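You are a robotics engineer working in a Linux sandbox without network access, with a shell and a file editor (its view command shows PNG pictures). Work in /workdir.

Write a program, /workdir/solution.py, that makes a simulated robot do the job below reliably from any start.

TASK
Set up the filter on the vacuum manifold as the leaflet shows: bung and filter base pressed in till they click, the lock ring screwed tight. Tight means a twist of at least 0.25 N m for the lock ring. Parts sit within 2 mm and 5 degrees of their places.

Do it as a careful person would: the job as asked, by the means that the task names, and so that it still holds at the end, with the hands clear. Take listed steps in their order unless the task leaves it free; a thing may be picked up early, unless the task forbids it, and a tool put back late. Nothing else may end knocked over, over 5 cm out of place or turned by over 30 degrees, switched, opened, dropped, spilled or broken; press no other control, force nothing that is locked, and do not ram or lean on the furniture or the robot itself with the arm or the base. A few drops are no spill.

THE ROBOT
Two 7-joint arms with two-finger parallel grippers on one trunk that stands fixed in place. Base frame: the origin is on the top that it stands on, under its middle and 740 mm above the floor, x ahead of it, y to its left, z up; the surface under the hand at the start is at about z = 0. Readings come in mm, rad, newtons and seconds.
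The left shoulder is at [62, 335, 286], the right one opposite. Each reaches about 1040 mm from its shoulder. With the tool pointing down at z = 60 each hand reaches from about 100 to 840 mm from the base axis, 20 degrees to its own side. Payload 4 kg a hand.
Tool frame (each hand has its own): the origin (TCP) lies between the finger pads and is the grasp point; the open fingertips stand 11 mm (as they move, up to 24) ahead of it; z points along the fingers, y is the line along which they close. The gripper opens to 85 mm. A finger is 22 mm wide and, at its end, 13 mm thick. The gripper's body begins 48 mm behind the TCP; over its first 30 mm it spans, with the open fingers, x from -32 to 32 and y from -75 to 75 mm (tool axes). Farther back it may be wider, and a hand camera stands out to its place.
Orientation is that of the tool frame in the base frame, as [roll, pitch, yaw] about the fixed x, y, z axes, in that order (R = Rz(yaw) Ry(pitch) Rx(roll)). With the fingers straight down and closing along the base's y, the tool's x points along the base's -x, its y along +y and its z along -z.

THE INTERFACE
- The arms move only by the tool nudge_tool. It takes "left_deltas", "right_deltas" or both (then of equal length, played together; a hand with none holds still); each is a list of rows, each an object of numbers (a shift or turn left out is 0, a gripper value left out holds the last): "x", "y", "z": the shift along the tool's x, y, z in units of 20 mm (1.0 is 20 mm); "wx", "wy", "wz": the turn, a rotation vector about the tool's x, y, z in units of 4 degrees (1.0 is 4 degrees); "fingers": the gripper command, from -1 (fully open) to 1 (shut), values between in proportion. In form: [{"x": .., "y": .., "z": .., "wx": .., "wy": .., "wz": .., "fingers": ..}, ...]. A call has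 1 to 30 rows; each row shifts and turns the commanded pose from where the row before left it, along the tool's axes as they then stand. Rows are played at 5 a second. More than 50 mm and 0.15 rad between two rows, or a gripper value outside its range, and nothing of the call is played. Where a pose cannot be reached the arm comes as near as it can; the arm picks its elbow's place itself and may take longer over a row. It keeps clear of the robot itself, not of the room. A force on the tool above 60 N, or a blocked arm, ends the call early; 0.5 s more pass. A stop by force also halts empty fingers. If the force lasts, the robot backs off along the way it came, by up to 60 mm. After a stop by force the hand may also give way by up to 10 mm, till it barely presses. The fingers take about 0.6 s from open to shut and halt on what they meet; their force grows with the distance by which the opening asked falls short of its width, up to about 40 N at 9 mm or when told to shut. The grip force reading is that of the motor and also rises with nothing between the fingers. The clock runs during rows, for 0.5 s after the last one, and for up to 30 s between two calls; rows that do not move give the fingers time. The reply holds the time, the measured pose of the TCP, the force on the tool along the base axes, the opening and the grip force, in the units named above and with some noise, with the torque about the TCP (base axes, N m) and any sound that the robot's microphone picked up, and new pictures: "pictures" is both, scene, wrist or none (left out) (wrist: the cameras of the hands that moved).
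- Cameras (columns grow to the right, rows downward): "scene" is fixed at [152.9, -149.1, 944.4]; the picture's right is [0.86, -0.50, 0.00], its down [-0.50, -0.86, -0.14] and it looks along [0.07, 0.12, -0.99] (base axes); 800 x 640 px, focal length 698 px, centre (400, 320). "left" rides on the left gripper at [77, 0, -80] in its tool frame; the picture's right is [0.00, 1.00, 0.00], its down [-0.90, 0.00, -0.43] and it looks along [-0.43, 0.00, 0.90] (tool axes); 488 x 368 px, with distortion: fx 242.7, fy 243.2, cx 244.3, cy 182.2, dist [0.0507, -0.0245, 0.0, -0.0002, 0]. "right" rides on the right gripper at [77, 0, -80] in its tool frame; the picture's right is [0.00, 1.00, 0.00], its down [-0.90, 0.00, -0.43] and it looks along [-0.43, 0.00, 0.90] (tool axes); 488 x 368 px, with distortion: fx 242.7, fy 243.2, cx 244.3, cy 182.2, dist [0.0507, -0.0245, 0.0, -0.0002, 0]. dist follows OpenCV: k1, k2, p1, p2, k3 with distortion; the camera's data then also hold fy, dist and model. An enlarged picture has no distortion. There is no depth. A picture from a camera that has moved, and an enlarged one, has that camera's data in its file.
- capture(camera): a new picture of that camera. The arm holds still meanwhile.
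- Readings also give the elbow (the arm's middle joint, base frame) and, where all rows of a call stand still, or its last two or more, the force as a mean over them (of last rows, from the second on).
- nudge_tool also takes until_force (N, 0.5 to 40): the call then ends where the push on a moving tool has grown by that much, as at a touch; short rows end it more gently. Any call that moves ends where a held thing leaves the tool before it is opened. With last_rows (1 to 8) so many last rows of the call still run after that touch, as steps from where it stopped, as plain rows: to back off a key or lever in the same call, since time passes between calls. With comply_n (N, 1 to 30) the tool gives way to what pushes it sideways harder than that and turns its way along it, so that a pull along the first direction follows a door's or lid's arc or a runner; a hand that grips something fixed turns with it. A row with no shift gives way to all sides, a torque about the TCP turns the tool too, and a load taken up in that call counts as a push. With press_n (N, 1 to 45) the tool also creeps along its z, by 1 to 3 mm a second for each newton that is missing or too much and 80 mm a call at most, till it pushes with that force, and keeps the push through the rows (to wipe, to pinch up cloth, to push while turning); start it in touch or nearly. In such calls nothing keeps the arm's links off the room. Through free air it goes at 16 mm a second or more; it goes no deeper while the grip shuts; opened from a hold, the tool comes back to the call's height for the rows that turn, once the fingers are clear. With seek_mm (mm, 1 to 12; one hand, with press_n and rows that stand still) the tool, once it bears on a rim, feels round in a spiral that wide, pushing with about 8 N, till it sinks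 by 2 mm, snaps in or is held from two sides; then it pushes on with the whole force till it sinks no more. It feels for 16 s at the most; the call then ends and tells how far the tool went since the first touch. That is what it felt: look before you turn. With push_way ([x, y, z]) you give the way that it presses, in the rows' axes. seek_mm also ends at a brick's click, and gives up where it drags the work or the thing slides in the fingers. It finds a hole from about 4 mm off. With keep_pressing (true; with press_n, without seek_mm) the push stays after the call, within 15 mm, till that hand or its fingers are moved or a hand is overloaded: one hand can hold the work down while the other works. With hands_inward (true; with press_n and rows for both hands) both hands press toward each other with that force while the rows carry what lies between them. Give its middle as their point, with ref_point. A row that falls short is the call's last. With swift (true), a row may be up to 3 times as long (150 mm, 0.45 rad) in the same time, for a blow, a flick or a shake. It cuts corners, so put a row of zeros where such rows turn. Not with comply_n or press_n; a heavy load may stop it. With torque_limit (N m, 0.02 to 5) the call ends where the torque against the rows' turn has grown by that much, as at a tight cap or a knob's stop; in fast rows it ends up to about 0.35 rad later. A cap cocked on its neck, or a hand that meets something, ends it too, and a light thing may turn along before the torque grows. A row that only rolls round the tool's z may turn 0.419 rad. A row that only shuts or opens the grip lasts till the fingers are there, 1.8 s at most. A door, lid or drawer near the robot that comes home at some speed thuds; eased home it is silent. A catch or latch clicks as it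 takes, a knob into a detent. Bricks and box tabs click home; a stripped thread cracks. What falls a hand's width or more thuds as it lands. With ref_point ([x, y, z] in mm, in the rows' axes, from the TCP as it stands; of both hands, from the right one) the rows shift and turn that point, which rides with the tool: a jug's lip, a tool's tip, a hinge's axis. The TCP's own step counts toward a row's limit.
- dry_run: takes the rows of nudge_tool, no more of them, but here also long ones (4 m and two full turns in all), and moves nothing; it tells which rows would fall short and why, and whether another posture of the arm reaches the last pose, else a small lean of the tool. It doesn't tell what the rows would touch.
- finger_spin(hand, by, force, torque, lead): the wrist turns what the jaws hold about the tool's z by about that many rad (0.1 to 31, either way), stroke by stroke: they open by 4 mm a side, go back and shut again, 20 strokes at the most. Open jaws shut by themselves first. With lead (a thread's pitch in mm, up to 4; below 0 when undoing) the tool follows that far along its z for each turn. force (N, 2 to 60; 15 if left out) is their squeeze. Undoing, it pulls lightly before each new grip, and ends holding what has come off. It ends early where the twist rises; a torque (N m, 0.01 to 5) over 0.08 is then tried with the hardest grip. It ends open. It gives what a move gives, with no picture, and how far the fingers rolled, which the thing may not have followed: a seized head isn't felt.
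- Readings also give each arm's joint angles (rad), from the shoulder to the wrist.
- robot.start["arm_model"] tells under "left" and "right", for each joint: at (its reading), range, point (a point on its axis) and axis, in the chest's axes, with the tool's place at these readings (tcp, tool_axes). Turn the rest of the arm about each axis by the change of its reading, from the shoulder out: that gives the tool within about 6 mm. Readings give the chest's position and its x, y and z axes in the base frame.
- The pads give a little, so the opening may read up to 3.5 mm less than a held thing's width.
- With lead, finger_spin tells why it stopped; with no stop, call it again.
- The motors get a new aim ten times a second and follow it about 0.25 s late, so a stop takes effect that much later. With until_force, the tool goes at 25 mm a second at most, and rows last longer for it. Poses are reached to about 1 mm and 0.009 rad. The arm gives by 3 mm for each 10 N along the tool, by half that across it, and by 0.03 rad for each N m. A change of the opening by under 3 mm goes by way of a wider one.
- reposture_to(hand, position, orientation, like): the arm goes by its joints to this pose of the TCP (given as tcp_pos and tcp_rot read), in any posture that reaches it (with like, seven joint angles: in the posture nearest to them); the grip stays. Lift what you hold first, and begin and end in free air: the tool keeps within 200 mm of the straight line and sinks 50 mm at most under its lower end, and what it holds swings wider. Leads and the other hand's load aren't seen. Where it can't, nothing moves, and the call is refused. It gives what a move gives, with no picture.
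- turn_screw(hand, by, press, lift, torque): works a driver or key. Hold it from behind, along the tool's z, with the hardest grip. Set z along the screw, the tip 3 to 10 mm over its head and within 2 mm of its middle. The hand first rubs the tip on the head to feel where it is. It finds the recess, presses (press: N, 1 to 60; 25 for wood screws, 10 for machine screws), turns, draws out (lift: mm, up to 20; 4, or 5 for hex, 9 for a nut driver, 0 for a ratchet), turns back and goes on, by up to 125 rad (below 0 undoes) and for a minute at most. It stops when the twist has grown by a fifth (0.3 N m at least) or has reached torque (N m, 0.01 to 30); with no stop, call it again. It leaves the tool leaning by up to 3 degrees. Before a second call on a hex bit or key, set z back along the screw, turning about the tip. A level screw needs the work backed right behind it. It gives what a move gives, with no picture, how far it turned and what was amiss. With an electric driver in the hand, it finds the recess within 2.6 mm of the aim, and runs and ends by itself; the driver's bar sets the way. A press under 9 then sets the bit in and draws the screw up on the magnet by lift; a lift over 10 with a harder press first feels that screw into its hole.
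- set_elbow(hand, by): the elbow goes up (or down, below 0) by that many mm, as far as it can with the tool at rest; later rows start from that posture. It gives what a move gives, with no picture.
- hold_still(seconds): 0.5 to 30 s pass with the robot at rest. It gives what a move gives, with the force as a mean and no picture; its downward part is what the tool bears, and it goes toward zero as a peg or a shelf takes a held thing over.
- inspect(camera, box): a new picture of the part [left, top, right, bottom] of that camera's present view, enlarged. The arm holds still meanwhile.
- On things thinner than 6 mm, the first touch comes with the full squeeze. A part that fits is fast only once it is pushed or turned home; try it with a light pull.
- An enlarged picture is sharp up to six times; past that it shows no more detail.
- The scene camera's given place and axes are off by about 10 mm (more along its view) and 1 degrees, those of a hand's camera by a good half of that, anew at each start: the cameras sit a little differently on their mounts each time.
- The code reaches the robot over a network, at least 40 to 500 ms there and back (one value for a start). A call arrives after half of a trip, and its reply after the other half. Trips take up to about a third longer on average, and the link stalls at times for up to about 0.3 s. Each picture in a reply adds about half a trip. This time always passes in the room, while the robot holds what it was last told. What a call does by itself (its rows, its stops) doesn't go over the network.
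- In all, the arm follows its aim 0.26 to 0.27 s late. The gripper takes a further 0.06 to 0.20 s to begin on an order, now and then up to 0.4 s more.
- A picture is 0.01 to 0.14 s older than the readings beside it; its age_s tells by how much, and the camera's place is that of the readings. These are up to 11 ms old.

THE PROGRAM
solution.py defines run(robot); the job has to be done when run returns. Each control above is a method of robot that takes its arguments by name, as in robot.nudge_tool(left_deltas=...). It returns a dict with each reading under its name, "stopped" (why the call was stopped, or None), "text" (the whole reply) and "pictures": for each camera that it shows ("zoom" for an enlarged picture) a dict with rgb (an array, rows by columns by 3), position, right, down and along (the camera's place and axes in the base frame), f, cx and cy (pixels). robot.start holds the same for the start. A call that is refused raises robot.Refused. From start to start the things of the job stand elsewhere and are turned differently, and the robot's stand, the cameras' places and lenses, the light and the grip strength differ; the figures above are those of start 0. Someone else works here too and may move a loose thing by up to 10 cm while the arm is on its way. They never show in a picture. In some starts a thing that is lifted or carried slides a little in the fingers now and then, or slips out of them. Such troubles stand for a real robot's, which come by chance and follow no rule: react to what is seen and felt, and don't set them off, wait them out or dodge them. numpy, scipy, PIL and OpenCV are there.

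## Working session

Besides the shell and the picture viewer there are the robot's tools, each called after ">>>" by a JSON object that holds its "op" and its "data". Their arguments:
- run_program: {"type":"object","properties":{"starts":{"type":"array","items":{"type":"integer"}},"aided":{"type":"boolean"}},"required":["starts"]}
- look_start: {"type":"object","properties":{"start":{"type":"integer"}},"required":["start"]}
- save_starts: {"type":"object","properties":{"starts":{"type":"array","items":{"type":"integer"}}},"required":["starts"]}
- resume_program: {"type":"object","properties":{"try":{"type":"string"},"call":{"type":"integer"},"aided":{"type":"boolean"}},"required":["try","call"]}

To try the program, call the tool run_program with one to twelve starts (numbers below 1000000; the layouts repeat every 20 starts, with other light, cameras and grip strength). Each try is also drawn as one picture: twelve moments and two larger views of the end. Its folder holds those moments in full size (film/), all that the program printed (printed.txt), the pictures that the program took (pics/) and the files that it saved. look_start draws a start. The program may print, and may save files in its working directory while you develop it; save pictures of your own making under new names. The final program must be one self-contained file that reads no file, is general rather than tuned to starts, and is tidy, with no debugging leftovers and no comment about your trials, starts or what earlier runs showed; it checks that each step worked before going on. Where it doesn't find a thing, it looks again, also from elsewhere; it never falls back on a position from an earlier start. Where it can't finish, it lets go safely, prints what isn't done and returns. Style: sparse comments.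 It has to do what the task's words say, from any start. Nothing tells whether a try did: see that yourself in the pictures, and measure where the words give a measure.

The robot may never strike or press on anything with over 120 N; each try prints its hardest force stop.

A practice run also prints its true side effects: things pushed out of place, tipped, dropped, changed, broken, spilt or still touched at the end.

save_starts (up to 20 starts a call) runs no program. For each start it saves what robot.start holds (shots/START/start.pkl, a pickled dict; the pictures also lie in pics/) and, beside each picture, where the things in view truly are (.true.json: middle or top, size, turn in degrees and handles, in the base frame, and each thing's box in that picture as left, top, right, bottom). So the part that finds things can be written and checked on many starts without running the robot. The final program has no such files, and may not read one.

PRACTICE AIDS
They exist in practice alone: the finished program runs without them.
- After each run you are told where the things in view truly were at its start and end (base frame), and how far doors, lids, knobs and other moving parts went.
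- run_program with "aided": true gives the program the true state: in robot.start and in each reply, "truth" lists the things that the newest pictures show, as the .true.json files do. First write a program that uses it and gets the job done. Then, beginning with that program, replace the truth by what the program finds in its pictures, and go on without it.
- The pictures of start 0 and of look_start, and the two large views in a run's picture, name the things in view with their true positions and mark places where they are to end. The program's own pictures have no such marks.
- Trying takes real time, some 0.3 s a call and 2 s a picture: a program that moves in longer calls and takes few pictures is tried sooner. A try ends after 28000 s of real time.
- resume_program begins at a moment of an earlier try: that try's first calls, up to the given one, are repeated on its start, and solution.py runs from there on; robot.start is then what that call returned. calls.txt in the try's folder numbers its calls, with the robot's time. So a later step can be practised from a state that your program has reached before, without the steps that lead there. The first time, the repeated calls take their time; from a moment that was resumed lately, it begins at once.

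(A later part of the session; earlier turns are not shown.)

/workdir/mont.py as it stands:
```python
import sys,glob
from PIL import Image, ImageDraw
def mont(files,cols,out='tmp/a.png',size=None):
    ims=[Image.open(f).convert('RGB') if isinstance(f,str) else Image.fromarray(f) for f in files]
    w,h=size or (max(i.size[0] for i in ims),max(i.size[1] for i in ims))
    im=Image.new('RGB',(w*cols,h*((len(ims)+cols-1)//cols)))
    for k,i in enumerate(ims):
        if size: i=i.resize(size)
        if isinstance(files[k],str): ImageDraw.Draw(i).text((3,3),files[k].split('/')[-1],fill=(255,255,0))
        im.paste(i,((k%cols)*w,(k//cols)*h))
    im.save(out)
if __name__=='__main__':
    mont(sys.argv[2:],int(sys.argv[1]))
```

View /workdir/tmp/a.png

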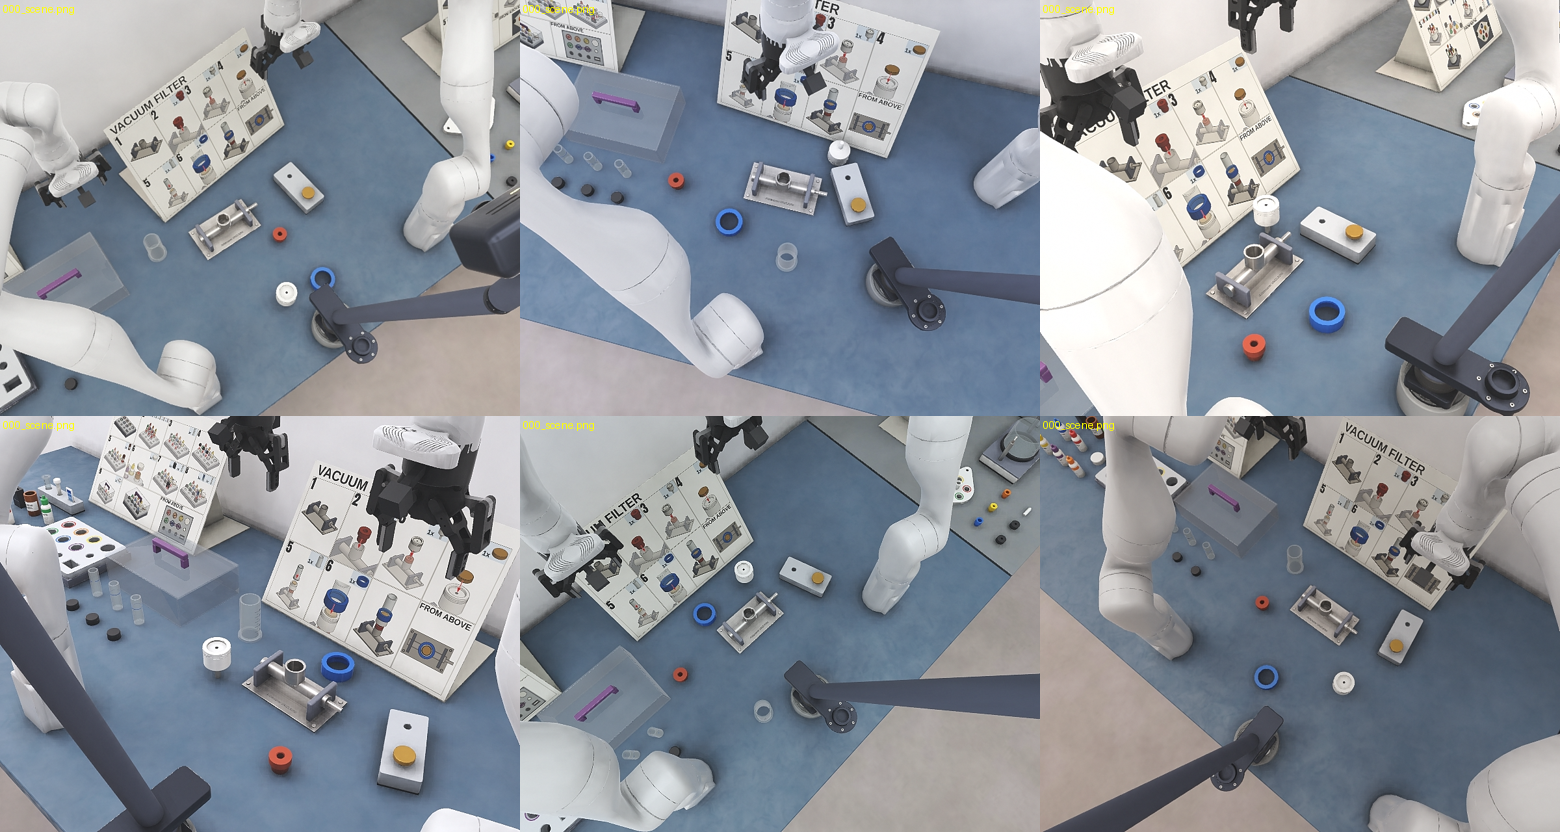

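```bash
cd /workdir && ls && cat src/a_base.py && cat src/b_vision.py
```

```text
e1.py
meas.py
mont.py
pics
runs
shots
solution.py
src
start0
t2.py
t3.py
t4.py
t5.py
t6.py
t7.py
t_kin.py
tmp
tv.py
x0.py
x1.py
x2.py
"""Sets up the vacuum filter: bung, base, disc, funnel and lock ring, in the leaflet's order.

Lengths are in mm, forces in N, headings and tilts in degrees. Poses are 4 x 4 matrices.
"""
import itertools

import cv2
import numpy as np
from scipy.optimize import least_squares
from scipy.spatial.transform import Rotation

UP = np.array([0.0, 0.0, 1.0])


class Failed(Exception):
    """A step could not be done."""


def unit(v):
    return v / np.maximum(np.linalg.norm(v, axis=-1, keepdims=True), 1e-9)


def ramp(x, low, high):
    return np.clip((x - low) / (high - low), 0, 1)


def turn(vector):
    return cv2.Rodrigues(np.asarray(vector, float))[0]


def turn_of(matrix):
    return Rotation.from_matrix(matrix).as_rotvec()


def pose(place, axes=np.eye(3)):
    T = np.eye(4)
    T[:3, :3], T[:3, 3] = axes, place
    return T


def leaning(heading, tilt=0):
    """Axes whose z leans by tilt from the vertical toward the heading."""
    return turn(UP * np.radians(heading)) @ turn([0, np.radians(tilt), 0])


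def tool_axes(heading, tilt=0):
    """Fingers down, raised by tilt toward the heading; the camera is on the heading's side."""
    return leaning(heading, -tilt) @ np.diag([1.0, -1.0, -1.0])


def shifted(T, by):
    return pose(T[:3, 3] + by, T[:3, :3])


def at_height(T, z):
    return shifted(T, UP * (z - T[2, 3]))


def carried(T, points):
    return points @ T[:3, :3].T + T[:3, 3]


def tilt_of(T):
    return np.degrees(np.arccos(np.clip(T[2, 2], -1, 1)))


def heading_of(vector):
    return np.degrees(np.arctan2(vector[1], vector[0]))


def between(A, B, share):
    swing = turn(share * turn_of(B[:3, :3] @ A[:3, :3].T))
    return pose(A[:3, 3] + share * (B[:3, 3] - A[:3, 3]), swing @ A[:3, :3])


def steps(start, stops, stride=30.0, swing=7.0):
    """The poses on straight ways from start through the stops."""
    way = []
    for stop in stops:
        angle = np.degrees(np.linalg.norm(turn_of(stop[:3, :3] @ start[:3, :3].T)))
        count = int(np.ceil(max(np.linalg.norm(stop[:3, 3] - start[:3, 3]) / stride, angle / swing, 1e-3)))
        way += [between(start, stop, k / count) for k in range(1, count + 1)]
        start = stop
    return way


def grid(low, high, step):
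    axes = [np.arange(a, b + 1e-6, step) for a, b in zip(low, high)]
    return np.stack(np.meshgrid(*axes, indexing="ij"), -1).reshape(-1, len(axes))


# ---------------------------------------------------------------- the things

def frame(x0, x1, y0, y1, z0, z1=None):
    z1 = z0 if z1 is None else z1
    corners = np.array([[x0, y0, z0], [x1, y0, z1], [x1, y1, z1], [x0, y1, z0]], float)
    return list(zip(corners, np.roll(corners, -1, 0)))


class Shape:
    """A thing's look: a profile (radius, height) turned about z, straight edges and a paint."""

    def __init__(self, paint, profile=(), edges=(), painted=(), tilts=(0,), spacing=3.0):
        self.paint, self.edges, self.tilts, self.spacing = paint, edges, tilts, spacing
        self.profile = np.array(profile, float).reshape(-1, 2)
        self.painted = np.array(painted, float).reshape(-1, 3)
        self.radius, self.height = self.profile.max(0, initial=0)
        self.middle = UP * self.height / 2
        self.solid = np.zeros((1000, 400), np.uint8)
        if len(profile) and paint != "glass":
            cv2.fillPoly(self.solid, [np.rint(self.profile * 10).astype(np.int32) + [0, 20]], 1)
            self.solid = cv2.erode(self.solid, np.ones((5, 5), np.uint8))

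    def resting(self, spot, heading, tilt, floor=0.0):
        """The pose in which it rests on the floor with its middle over the spot."""
        axes = leaning(heading, tilt)
        drop = self.profile @ [abs(axes[2, 0]), -axes[2, 2]]
        return pose([*(spot - (axes @ self.middle)[:2]), floor + drop.max(initial=0)], axes)

    def centre(self, T):
        return carried(T, self.middle)

    def in_sight(self, points, eye):
        way = points[:, None] + unit(eye - points)[:, None] * (np.arange(1, 45) ** 1.5 / 3)[:, None]
        column = np.minimum(np.hypot(way[..., 0], way[..., 1]) * 10, 399).astype(int)
        row = np.clip(way[..., 2] * 10 + 20, 0, 999).astype(int)
        return ~self.solid[row, column].any(1)

    def outline(self, T, eye):
        """Points on the edges that the eye sees, their directions, and points on the painted faces."""
        eye = carried(np.linalg.inv(T), eye)
        points, ways, faces, lines = [], [], [self.painted], list(self.edges)
        for (r, z), (r1, z1) in zip(self.profile, np.roll(self.profile, -1, 0)):
            a = np.linspace(0, 2 * np.pi, int(2 * np.pi * r / self.spacing), endpoint=False)
            points.append(np.column_stack([r * np.cos(a), r * np.sin(a), z + 0 * a]))
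            ways.append(np.column_stack([-np.sin(a), np.cos(a), 0 * a]))
            if abs(r1 - r) + abs(z1 - z) > 3 and not len(self.painted):
                a = a[::2]
                faces.append(np.column_stack([np.cos(a), np.sin(a), 0 * a]) * (r + r1) / 2 + UP * (z + z1) / 2)
            if z1 - z > 3:
                cosine = (r + (eye[2] - z) * (r1 - r) / (z1 - z)) / np.hypot(*eye[:2])
                for side in (-1, 1) if abs(cosine) < 1 else ():
                    a = np.arctan2(eye[1], eye[0]) + side * np.arccos(cosine)
                    out = np.array([np.cos(a), np.sin(a), 0])
                    lines.append((out * r + UP * z, out * r1 + UP * z1))
        for a, b in lines:
            count = max(1, int(np.linalg.norm(b - a) / self.spacing))
            points.append(a + (b - a) * ((np.arange(count) + 0.5) / count)[:, None])
            ways.append(np.tile(unit(b - a), (count, 1)))
        points, ways, faces = np.vstack(points), np.vstack(ways), np.vstack(faces)
        seen = self.in_sight(points, eye)
        return carried(T, points[seen]), ways[seen] @ T[:3, :3].T, carried(T, faces[self.in_sight(faces, eye)])


PORT_TOP = 66.0
PORT = [(17, 45), (17, PORT_TOP), (13.9, PORT_TOP), (13.9, 45)]
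SHAPES = {
    "manifold": Shape("pale", PORT, frame(-79, 79, -44, 44, 6) + frame(-59, -51, -30, 30, 54) + frame(51, 59, -30, 30, 54),
                      grid((-36, -36, 6), (36, 36, 6), 18), spacing=5),
    "leaflet": Shape("pale", (), frame(0, 150, -210, 210, 0, 265), grid((5, -200, 9), (5, 200, 9), 20), spacing=12),
    "stand": Shape("white", (), frame(-65, 65, -30, 30, 30), grid((-60, -24, 30), (60, 24, 30), 24), spacing=5),
    "port": Shape("pale", PORT, spacing=1.5),
    "bung": Shape("red", [(13.5, 0), (13.5, 18), (17, 18), (17, 30), (5.3, 30), (5.3, 0)], tilts=(0, 180, 79), spacing=2),
    "base": Shape("white", [(5, 0), (5, 22), (23.4, 35), (23.4, 72), (16.5, 72), (16.5, 68), (2.9, 68), (2.9, 0)],
                  tilts=(0, 180, 90)),
    "disc": Shape("yellow", [(16, 0), (16, 8), (0, 8), (0, 0)], spacing=2),
    "funnel": Shape("glass", [(23.2, 0), (23.2, 3.6), (19.55, 3.6), (19.55, 85), (16.55, 85), (16.55, 0)],
                    tilts=(0, 180, 92.6)),
    "ring": Shape("blue", [(28.7, 0), (28.7, 21), (20.15, 21), (20.15, 15), (24, 15), (24, 0)], tilts=(0, 180, 90)),
}


# ---------------------------------------------------------------- seeing

RESTING = (50, 50, 0.01, 1e-4, 1e-4, 1)
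LOOSE = (5, 5, 5, 0.1, 0.1, 0.1)


class View:
    """An undistorted picture, in which shapes are searched for and fitted."""

    def __init__(self, picture, correction=np.eye(4)):
        axes = np.column_stack([picture["right"], picture["down"], picture["along"]])
        camera = correction @ pose(picture["position"], axes)
        self.eye, self.axes = camera[:3, 3], camera[:3, :3]
        self.f, self.principal = picture["f"], np.array([picture["cx"], picture["cy"]]) - 0.5
        self.tone = np.log(cv2.GaussianBlur(np.asarray(picture["rgb"], np.float32), (0, 0), 0.8) + 8)
        self.size = np.array(self.tone.shape[1::-1])
        red, green, blue = np.moveaxis(self.tone, 2, 0)
        cool = blue - red
        mat = (cool > 0.17) & (cool < 0.55)
        mat_cool, mat_light = (np.median(cool[mat]), np.median(green[mat])) if mat.mean() > 0.03 else (0.3, 4.9)
        pale = ramp(mat_cool - cool, 0.05, 0.13) * ramp(cool, -0.45, -0.3)
        self.paints = {"red": ramp(red - green, 0.3, 0.5), "blue": ramp(cool - mat_cool, 0.25, 0.42), "pale": pale,
                       "yellow": ramp(green - blue, 0.25, 0.45) * ramp(red - green, 0.55, 0.4),
                       "white": pale * ramp(green - mat_light, 0, 0.2),
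                       "glass": pale * ramp(green - mat_light, 0.55, 0.35) * ramp(green - mat_light, -0.5, -0.3)}
        gx, gy = (cv2.Sobel(self.tone, cv2.CV_32F, d, 1 - d) / 8 for d in (1, 0))
        along, across = (gx * gx - gy * gy).sum(2), 2 * (gx * gy).sum(2)
        strength, angle = ramp(np.hypot(along, across) ** 0.5, 0.01, 0.04), np.arctan2(across, along) / 2
        self.edges = [strength * np.cos(angle - k * np.pi / 12) ** 16 for k in range(12)]

    def project(self, points):
        seen = (points - self.eye) @ self.axes
        return seen[..., :2] / np.maximum(seen[..., 2:], 1) * self.f + self.principal

    def scale(self, point):
        return self.f / max((point - self.eye) @ self.axes[:, 2], 1)

    def normals(self, points, ways):
        return unit(self.project(points + 0.1 * ways) - self.project(points))[:, ::-1] * [1, -1]

    def read(self, image, points, *layer):
        pixels = np.rint(self.project(points)).astype(int)
        inside = ((pixels >= 0) & (pixels < self.size)).all(-1)
        column, row = np.moveaxis(pixels * inside[..., None], -1, 0)
        return image[(*layer, row, column)] * inside

    def nearest_edges(self, points, ways, reach):
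        """For each point the offset in pixels to the best edge across its way, and how clear that edge is."""
        normals = self.normals(points, ways)
        offsets = np.arange(-reach - 1, reach + 1.01, 0.5)
        scan = (self.project(points)[:, None] + offsets[:, None] * normals[:, None]).astype(np.float32)
        tones = cv2.remap(self.tone, scan[..., 0], scan[..., 1], cv2.INTER_CUBIC, borderMode=cv2.BORDER_REPLICATE)
        slope = np.linalg.norm(tones[:, 2:] - tones[:, :-2], axis=2)
        before, here, after = slope[:, :-2], slope[:, 1:-1], slope[:, 2:]
        found = offsets[2:-2] + 0.25 * (before - after) / np.minimum(before - 2 * here + after, -1e-6)
        peak = (here >= before) & (here >= after) * 1.0
        best = (peak * np.sqrt(here) / (1 + (offsets[2:-2] / reach) ** 2)).argmax(1)
        rows = np.arange(len(points))
        inside = ((scan[:, [0, -1]] >= 0) & (scan[:, [0, -1]] < self.size)).all((1, 2))
        clear = (peak * ramp(here, 0.01, 0.04))[rows, best] * inside
        return np.clip(found[rows, best], -reach, reach), clear, normals

    def fit(self, shape, T, leeway=RESTING, reach=4.0):
        """Moves the shape onto the picture's edges, as far as leeway allows; gives (score, pose)."""
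        stiffness, moved = np.diag(1 / np.square(leeway)), np.zeros(6)
        for pixels in np.geomspace(max(2, reach * self.scale(shape.centre(T))), 2, 8):
            points, ways, faces = shape.outline(T, self.eye)
            offsets, clear, normals = self.nearest_edges(points, ways, pixels)
            centre = shape.centre(T)
            motions = [*np.eye(3), *(np.cross(axis, points - centre) for axis in np.eye(3))]
            J = np.column_stack([((self.project(points + 1e-3 * m) - self.project(points)) * normals).sum(1) * 1e3
                                 for m in motions])
            change = np.zeros(6)
            for _ in range(4):
                weight = clear / (1 + (3 * (offsets - J @ change) / pixels) ** 2)
                change = np.linalg.solve(J.T * weight @ J + stiffness, J.T * weight @ offsets - stiffness @ moved)
            moved += change
            T = pose(centre + change[:3], turn(change[3:])) @ shifted(T, -centre)
        points, ways, faces = shape.outline(T, self.eye)
        normals = self.normals(points, ways)
        layer = np.rint(np.arctan2(normals[:, 1], normals[:, 0]) * 12 / np.pi).astype(int) % 12
        offsets, clear, _ = self.nearest_edges(points, ways, 2)
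        match = clear * ramp(abs(offsets), 2, 1) * self.read(np.array(self.edges), points, layer)
        return match.mean() * np.sqrt(self.read(self.paints[shape.paint], faces).mean()), T

    def search(self, shape, spots, step, floors=(0.0,), tries=6):
        """The best (score, pose) of the shape resting over one of the spots."""
        width = 2 * int(0.6 * step * self.scale(np.r_[spots.mean(0), 0]) + 0.5) + 1
        edges = np.array([cv2.dilate(e, np.ones((width, width), np.uint8)) for e in self.edges])
        paint = self.paints[shape.paint]
        turns = np.arange(0, 360, 4 if shape.edges else 12)
        rests = [(heading, tilt, floor) for tilt in shape.tilts for floor in floors
                 for heading in (turns if shape.edges or tilt % 180 else [0])]
        tiles = np.floor(spots / (15 * step)) @ [1, 1000]
        found = []
        for tile in np.unique(tiles):
            here = np.pad(spots[tiles == tile], ((0, 0), (0, 1)))
            middle = here.mean(0)
            if not shape.edges and self.read(paint, here[:, None] + grid((0, 0, 0), (0, 0, 70), 10)).max() < 0.9:
                continue
            for rest in rests:
                T = shape.resting(middle[:2], *rest)
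                points, ways, faces = shape.outline(T, self.eye)
                painted = self.read(paint, faces[::1 + len(faces) // 20] + (here - middle)[:, None]).mean(1)
                shifts, painted = (here - middle)[painted > 0.4], painted[painted > 0.4]
                if len(shifts):
                    normals = self.normals(points, ways)
                    layer = np.rint(np.arctan2(normals[:, 1], normals[:, 0]) * 12 / np.pi).astype(int) % 12
                    scores = self.read(edges, points + shifts[:, None], layer).mean(1) * np.sqrt(painted)
                    found.append((scores.max(), rest[1:], shifted(T, shifts[scores.argmax()])))
        found.sort(key=lambda f: -f[0])
        fits = [self.fit(shape, T, reach=1.2 * step) for kind in {f[1] for f in found}
                for _, _, T in [f for f in found if f[1] == kind][:tries]]
        return max(fits, key=lambda f: f[0], default=(0.0, None))
```

```bash
cd /workdir && cat t7.py tv.py x0.py x1.py x2.py
```

```text
from tv import *
ims=[]
for i in map(int,sys.argv[1:]):
    st=pickle.load(open(f'shots/{i}/start.pkl','rb')); T={t['name']:t for t in json.load(open(glob.glob(f'shots/{i}/pics/*scene.true.json')[0]))['things']}
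    v=View(st['pictures']['scene']); items=[]; out=''
    for n,sp,step in [('manifold',((180,-150),(450,250)),6),('stand',((100,-300),(520,300)),6),('leaflet',((330,-250),(600,300)),14)]+[(n,((20,-320),(540,340)),3) for n in('bung','base','disc','funnel','ring')]:
        t=time.time(); s,P=v.search(SHAPES[n],grid(*sp,step),step,floors=(0,38) if n=='disc' else (0,)); items.append((n,P))
        e=SHAPES[n].centre(P)[:2]-T[NM[n]]['centre'][:2] if P is not None and NM.get(n) in T else (P[:2,3] if P is not None else None)
        out+=f' {n} {s:.2f} {np.round(e).astype(int) if e is not None else None}{"" if P is None or tilt_of(P)<1 else " T%d"%tilt_of(P)} ({time.time()-t:.0f}s)'
    print(i,out); ims.append(draw(v,st['pictures']['scene']['rgb'],items))
mont(ims[:4],2)
import pickle,json,glob,time,sys
exec(open('src/a_base.py').read()+open('src/b_vision.py').read())
from mont import mont
np.set_printoptions(precision=1,suppress=True,linewidth=200)
NM={'bung':'rubber bung','base':'filter base','disc':'sintered filter disc','funnel':'filter funnel','ring':'lock ring','stand':'filter parts stand','leaflet':'filter leaflet'}
def draw(v,rgb,items,k=1):
    im=cv2.resize(np.ascontiguousarray(rgb),None,fx=k,fy=k,interpolation=cv2.INTER_CUBIC)
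    for n,T in items:
        if T is None: continue
        for u in v.project(SHAPES[n].outline(T,v.eye)[0]): cv2.circle(im,tuple(np.rint((u+.5)*k-.5).astype(int).tolist()),1 if k>1 else 0,(255,0,255),-1)
    return im
def loadpic(f):
    d=json.load(open(f.replace('.png','.json'))); d['rgb']=cv2.imread(f)[...,::-1]; return d
import numpy as np, json, pickle
from scipy.spatial.transform import Rotation as Rot
from PIL import Image
np.set_printoptions(precision=2, suppress=True, linewidth=160)
DOWN=np.diag([-1.,1,-1])
def tool(az=0, tilt=0):
    # az: heading of the fingers (deg); tilt from straight down, camera on the upper side for tilt>0
    return Rot.from_euler('z',az,degrees=True).as_matrix()@Rot.from_euler('y',-tilt,degrees=True).as_matrix()@Rot.from_euler('z',180,degrees=True).as_matrix()@DOWN
class B:
    def __init__(s,robot): s.r=robot; s.st=robot.start
    def pose(s,h): return np.array(s.st[h+'_tcp_pos']), Rot.from_euler('xyz',s.st[h+'_tcp_rot']).as_matrix()
    def rows(s,p,R,p1,R1,step=35,ang=.12):
        w=Rot.from_matrix(R.T@R1).as_rotvec(); n=int(max(1,np.ceil(np.linalg.norm(p1-p)/step),np.ceil(np.linalg.norm(w)/ang)))
        out=[]
        for k in range(n):
            Rk=R@Rot.from_rotvec(w*k/n).as_matrix(); d=Rk.T@(p1-p)/n/20; ww=np.degrees(w/n)/4
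            out.append(dict(x=d[0],y=d[1],z=d[2],wx=ww[0],wy=ww[1],wz=ww[2]))
        return [{k:float(v) for k,v in r.items()} for r in out]
    def go(s,h,p1,R1=None,step=35,fingers=None,quiet=False,**kw):
        p,R=s.pose(h); p1=np.array(p1,float); R1=R if R1 is None else R1
        rows=s.rows(p,R,p1,R1,step)
        if fingers is not None: rows[0]['fingers']=fingers
        for i in range(0,len(rows),30):
            s.st=s.r.nudge_tool(**{h+'_deltas':rows[i:i+30]},**kw)
            if s.st['stopped']: break
        p,R=s.pose(h)
        if not quiet: print(h,'go',p1,'err',p-p1,np.degrees(Rot.from_matrix(R@R1.T).as_rotvec()),'F',s.st[h+'_force'],'q',s.st[h+'_joint angles'],s.st['stopped'],s.extra())
    def extra(s):
        return [l for l in s.st['text'].split('\n') if not l.startswith(('time','left_','right_','chest','left joints','right joints'))]
    def grip(s,h,f):
        s.st=s.r.nudge_tool(**{h+'_deltas':[{'fingers':f}]}); print('grip',f,s.st[h+'_opening'],s.st[h+'_grasp_force'],s.st[h+'_force'],s.extra())
    def zoom(s,h,X,size):
        p,R=s.pose(h)
        if h=='scene': pass
        c=p+R@[77,0,-80]; A=R@np.array([[0,1,0],[-.903,0,-.43],[-.43,0,.903]]).T
        v=A.T@(np.array(X)-c); u=242.7*v[:2]/v[2]+[244.3,182.2]; hw=max(40.7,242.7*size/2/v[2]); hh=hw*.75
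        r=s.r.inspect(camera=h,box=[int(max(0,u[0]-hw)),int(max(0,u[1]-hh)),int(min(488,u[0]+hw)),int(min(368,u[1]+hh))]); return r['pictures']['zoom']
def truth(st,name):
    return [t for t in st['truth'] if t['name']==name][0]
UP=np.array([0,0,1.])
def spin(axis, angle):
    x, y, z = axis
    K = np.array([[0, -z, y], [z, 0, -x], [-y, x, 0]])
    return np.eye(3) + np.sin(angle) * K + (1 - np.cos(angle)) * K @ K
def unit(v): return v/np.linalg.norm(v,axis=-1,keepdims=True)
def rotvec(R): return Rot.from_matrix(R).as_rotvec()
def wrap(a): return (a+np.pi)%(2*np.pi)-np.pi
class Chain:
    def __init__(self, model, chest):
        self.q0=np.array(model['at']); self.lo,self.hi=np.array(model['range']).T
        self.P=np.array(model['point'])+chest; self.A=unit(np.array(model['axis']))
        self.tcp=np.array(model['tcp'])+chest; self.Rt=Rot.from_matrix(np.array(model['tool_axes']).T).as_matrix()
        P,A,tcp,R=self.fk(np.zeros(7))
        self.sign=np.round(A[:,2]+A[:,1]); self.S=P[1]; self.upper,self.fore,self.hand=P[3,2]-P[1,2],P[5,2]-P[3,2],tcp[2]-P[5,2]; self.R0=R
    def fk(self,q):
        R,t=np.eye(3),np.zeros(3); P,A=np.empty((7,3)),np.empty((7,3))
        for i in range(7):
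            P[i],A[i]=R@self.P[i]+t,R@self.A[i]
            R=R@spin(self.A[i],q[i]-self.q0[i]); t=P[i]-R@self.P[i]
        return P,A,R@self.tcp+t,R@self.Rt
    def step(self,q,p,R,n=2):
        for _ in range(n):
            P,A,p0,R0=self.fk(q); J=np.vstack([np.cross(A,p0-P).T/1000,A.T])
            q=q+J.T@np.linalg.solve(J@J.T+1e-6*np.eye(6),np.r_[(p-p0)/1000,rotvec(R@R0.T)])
        return q
    def postures(self,p,R):
        W=p-self.hand*R[:,2]; d=np.linalg.norm(W-self.S); a,b=self.upper,self.fore
        c=(d*d-a*a-b*b)/(2*a*b)
        if abs(c)>=1: return []
        e=(W-self.S)/d; u=unit(UP-e*e[2]); v=np.cross(e,u); k=(d*d+a*a-b*b)/(2*d); out=[]
        for phi in np.radians(np.arange(-80,81,10)):
            E=self.S+k*e+np.sqrt(a*a-k*k)*(np.cos(phi)*u+np.sin(phi)*v)
            z=(E-self.S)/a; y=unit(np.cross(z,W-E)); R3=np.column_stack([np.cross(y,z),y,z])
            Rw=(R3@spin((0,1,0),np.arccos(c))).T@R@self.R0.T
            zyz=lambda M,s:[np.arctan2(s*M[1,2],s*M[0,2]),s*np.arccos(np.clip(M[2,2],-1,1)),np.arctan2(s*M[2,1],-s*M[2,0])]
            for s in (1,-1):
                for t in (1,-1):
                    q=np.r_[zyz(R3,s),np.arccos(c),zyz(Rw,t)]*self.sign
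                    if self.margin(q)>0: out.append(q)
        return out
    def margin(self,q): return min((q-self.lo).min(),(self.hi-q).min())
def repo(b,h,p,R):
    ch=Chain(b.r.start['arm_model'][h],np.array(b.r.start['chest position'])); q0=np.array(b.st[h+'_joint angles']); p=np.array(p,float)
    qs=[ch.step(q,p,R,3) for q in ch.postures(p,R)]; qs=[q for q in qs if ch.margin(q)>.05]
    qs.sort(key=lambda q:-ch.fk(q)[0][3,2]/100+.3*np.linalg.norm(q-q0)-3*min(ch.margin(q),.3))
    for q in qs[:4]:
        try:
            t=b.st['time']; b.st=b.r.reposture_to(hand=h,position=p.tolist(),orientation=Rot.from_matrix(R).as_euler('xyz').tolist(),like=q.tolist())
            print('repo',h,p,'dt',round(b.st['time']-t,1),'err',b.pose(h)[0]-p,'q',q,'dq',np.array(b.st[h+'_joint angles'])-q,b.extra()); return True
        except b.r.Refused as e: print('refused',e)
    print('no posture',h,p,len(qs)); return False
class C(B):
    def __init__(s,robot):
        B.__init__(s,robot); s.cmd={h:s.pose(h) for h in('left','right')}
    def play(s,h,poses,fingers=None,**kw):
        p,R=s.cmd[h]; rows=[]
        for p1,R1 in poses:
            d=R.T@(p1-p)/20; w=np.degrees(rotvec(R.T@R1))/4; rows.append(dict(zip(('x','y','z','wx','wy','wz'),map(float,np.r_[d,w])))); p,R=p1,R1
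        if fingers is not None: rows[0]['fingers']=fingers
        for i in range(0,len(rows),30):
            s.st=s.r.nudge_tool(**{h+'_deltas':rows[i:i+30]},**kw)
            if s.st['stopped']: break
        s.cmd[h]=(p,R)
        if s.st['stopped'] or 'press_n' in kw or 'comply_n' in kw: s.cmd[h]=s.pose(h)
    def go(s,h,p1,R1=None,step=35,quiet=True,ang=.12,**kw):
        p,R=s.cmd[h]; p1=np.array(p1,float); R1=R if R1 is None else R1; w=rotvec(R.T@R1)
        n=int(max(1,np.ceil(np.linalg.norm(p1-p)/step),np.ceil(np.linalg.norm(w)/ang)))
        s.play(h,[(p+(p1-p)*k/n,R@Rot.from_rotvec(w*k/n).as_matrix()) for k in range(1,n+1)],**kw)
        if not quiet or s.extra(): s.log(h,p1)
    def log(s,h,tag=''):
        print(h[0],tag,'at',s.pose(h)[0],'F',s.st[h+'_force'],'M',s.st[h+'_moment'],'o',s.st[h+'_opening'],[('STOP' if 'as was asked' in e else e[:170]) for e in s.extra()])
    def repo(s,h,p,R):
        if repo(s,h,p,R): s.cmd[h]=(np.array(p,float),R)
    def pick(s,h,X,z,R,opening):
        s.go(h,[X[0],X[1],260],R,fingers=1-2*opening/85); s.go(h,[X[0],X[1],z+30],R); s.go(h,[X[0],X[1],z],R,step=10); s.grip(h,1); s.go(h,[X[0],X[1],260],R)
    def creep(s,h,z1,fmax,step=1):
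        p,R=s.cmd[h]
        for z in np.arange(p[2]-step,z1-.01,-step):
            s.go(h,[p[0],p[1],z]); 
            if not s.extra(): print('   z',round(z,1),s.pose(h)[0],s.st[h+'_force'])
            if s.st[h+'_force'][2]>fmax or 'click' in s.st['text']: break
    def tr(s,cam='scene'):
        r=s.r.capture(camera=cam); print([(t['name'],t['centre'],t['tilt'],t['foot_top_z'],t['yaw']) for t in r['truth'] if 'leaflet' not in t['name'] and 'stand' not in t['name'] and any(w in t['name'] for w in('filter','bung','lock'))])
P=np.array([349.9,69.9])
def ramp(b,h,d,n,turn=0,stop='heard',show=1):
    for k in range(n):
        p,R=b.cmd[h]; b.play(h,[(p+d,spin((0,0,1),np.radians(turn))@R)]*1+[(p+d,spin((0,0,1),np.radians(turn))@R)]*3)
        if b.extra() or k%show==0: b.log(h,k)
        if stop in b.st['text']: return True
def press(b,h,n=14):
    for k in range(n):
        p,R=b.cmd[h]; b.play(h,[(p+[0,0,-.7],R)]*3)
        if 'heard' in b.st['text']: b.log(h,'  press')
        if b.st[h+'_force'][2]>6: break
    p,R=b.cmd[h]; b.go(h,[p[0],p[1],b.pose(h)[0][2]]); b.log(h,'  pressed')
def zs(b,h):
    r=b.r.capture(camera=h); print('   ',[(t['name'][-6:],t['centre'],t['tilt'],t['foot_top_z'],t['yaw']) for t in r['truth'] if t['name'] in('filter base','rubber bung','lock ring','filter funnel','sintered filter disc')])
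def lg(s,h,tag=''):
    print(h[0],tag,'at',s.pose(h)[0],'F',s.st.get(h+'_mean force',s.st[h+'_force']),'M',s.st[h+'_moment'],'o',s.st[h+'_opening'],s.st[h+'_grasp_force'],[('STOP' if 'as was asked' in e else e[:170]) for e in s.extra() if 'joints allow' not in e])
C.log=lg
def ex(s): return [l for l in s.st['text'].split('\n') if not l.startswith(('time','left_','right_','chest','left joints','right joints'))]
C.extra=ex
op=lambda w:1-2*w/85
def side(az,tilt,z,back=8):
    a=np.radians(az); return np.array([P[0]-back*np.cos(a),P[1]-back*np.sin(a),z]),tool(az,tilt)
def arc(b,h,a0,a1,tilt,z0,z1,step=5,**kw):
    n=int(np.ceil(abs(a1-a0)/step)); b.play(h,[side(a0+(a1-a0)*k/n,tilt,z0+(z1-z0)*k/n) for k in range(1,n+1)],**kw)
def sync(b,h,k=.5):
    p,R=b.cmd[h]; p1,R1=b.pose(h); b.cmd[h]=(p+k*(p1-p),Rot.from_rotvec(k*rotvec(R1@R.T)).as_matrix()@R)
def side(az,tilt,z,back=0):
    a=np.radians(az); return np.array([P[0]-back*np.cos(a),P[1]-back*np.sin(a),z]),tool(az,tilt)
```

```bash
cd /workdir && sed -i 's/peak = (here >= before) \& (here >= after) \* 1.0/peak = (here >= before) \& (here >= after)/' src/b_vision.py && time python3 t7.py 1 5 10 17
```

```text
1  manifold 0.56 [335  58] (9s) stand 0.83 [-15 -11] (9s) leaflet 0.81 [-109  -28] (3s) bung 0.81 [-14 -10] (2s) base 0.78 [-11  -9] (19s) disc 0.77 [ -3 -24] (0s) funnel 0.61 [-12 -13] (24s) ring 0.59 [-13  -9] (2s)
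5  manifold 0.58 [292 101] (14s) stand 0.85 [-3 15] (11s) leaflet 0.38 [ 32 -46] (3s) bung 0.74 [-5 16] (2s) base 0.58 [-4 17] T179 (27s) disc 0.72 [-3 14] (0s) funnel 0.66 [-4 13] (27s) ring 0.86 [-5 15] (2s)
10  manifold 0.50 [337  73] (7s) stand 0.81 [-12   2] (6s) leaflet 0.56 [-100    3] (2s) bung 0.75 [-11   6] (2s) base 0.69 [-8 10] (15s) disc 0.81 [19 14] (0s) funnel 0.57 [-5 10] (20s) ring 0.78 [-9  5] (3s)
17  manifold 0.44 [368  91] (7s) stand 0.84 [23 21] (7s) leaflet 0.67 [-71  21] (2s) bung 0.77 [17 20] (1s) base 0.71 [21 18] (13s) disc 0.78 [38 19] (1s) funnel 0.62 [20 25] (17s) ring 0.86 [18 16] (1s)
real	4m20.096s
user	4m19.055s
sys	0m0.944s
```

View /workdir/tmp/a.png

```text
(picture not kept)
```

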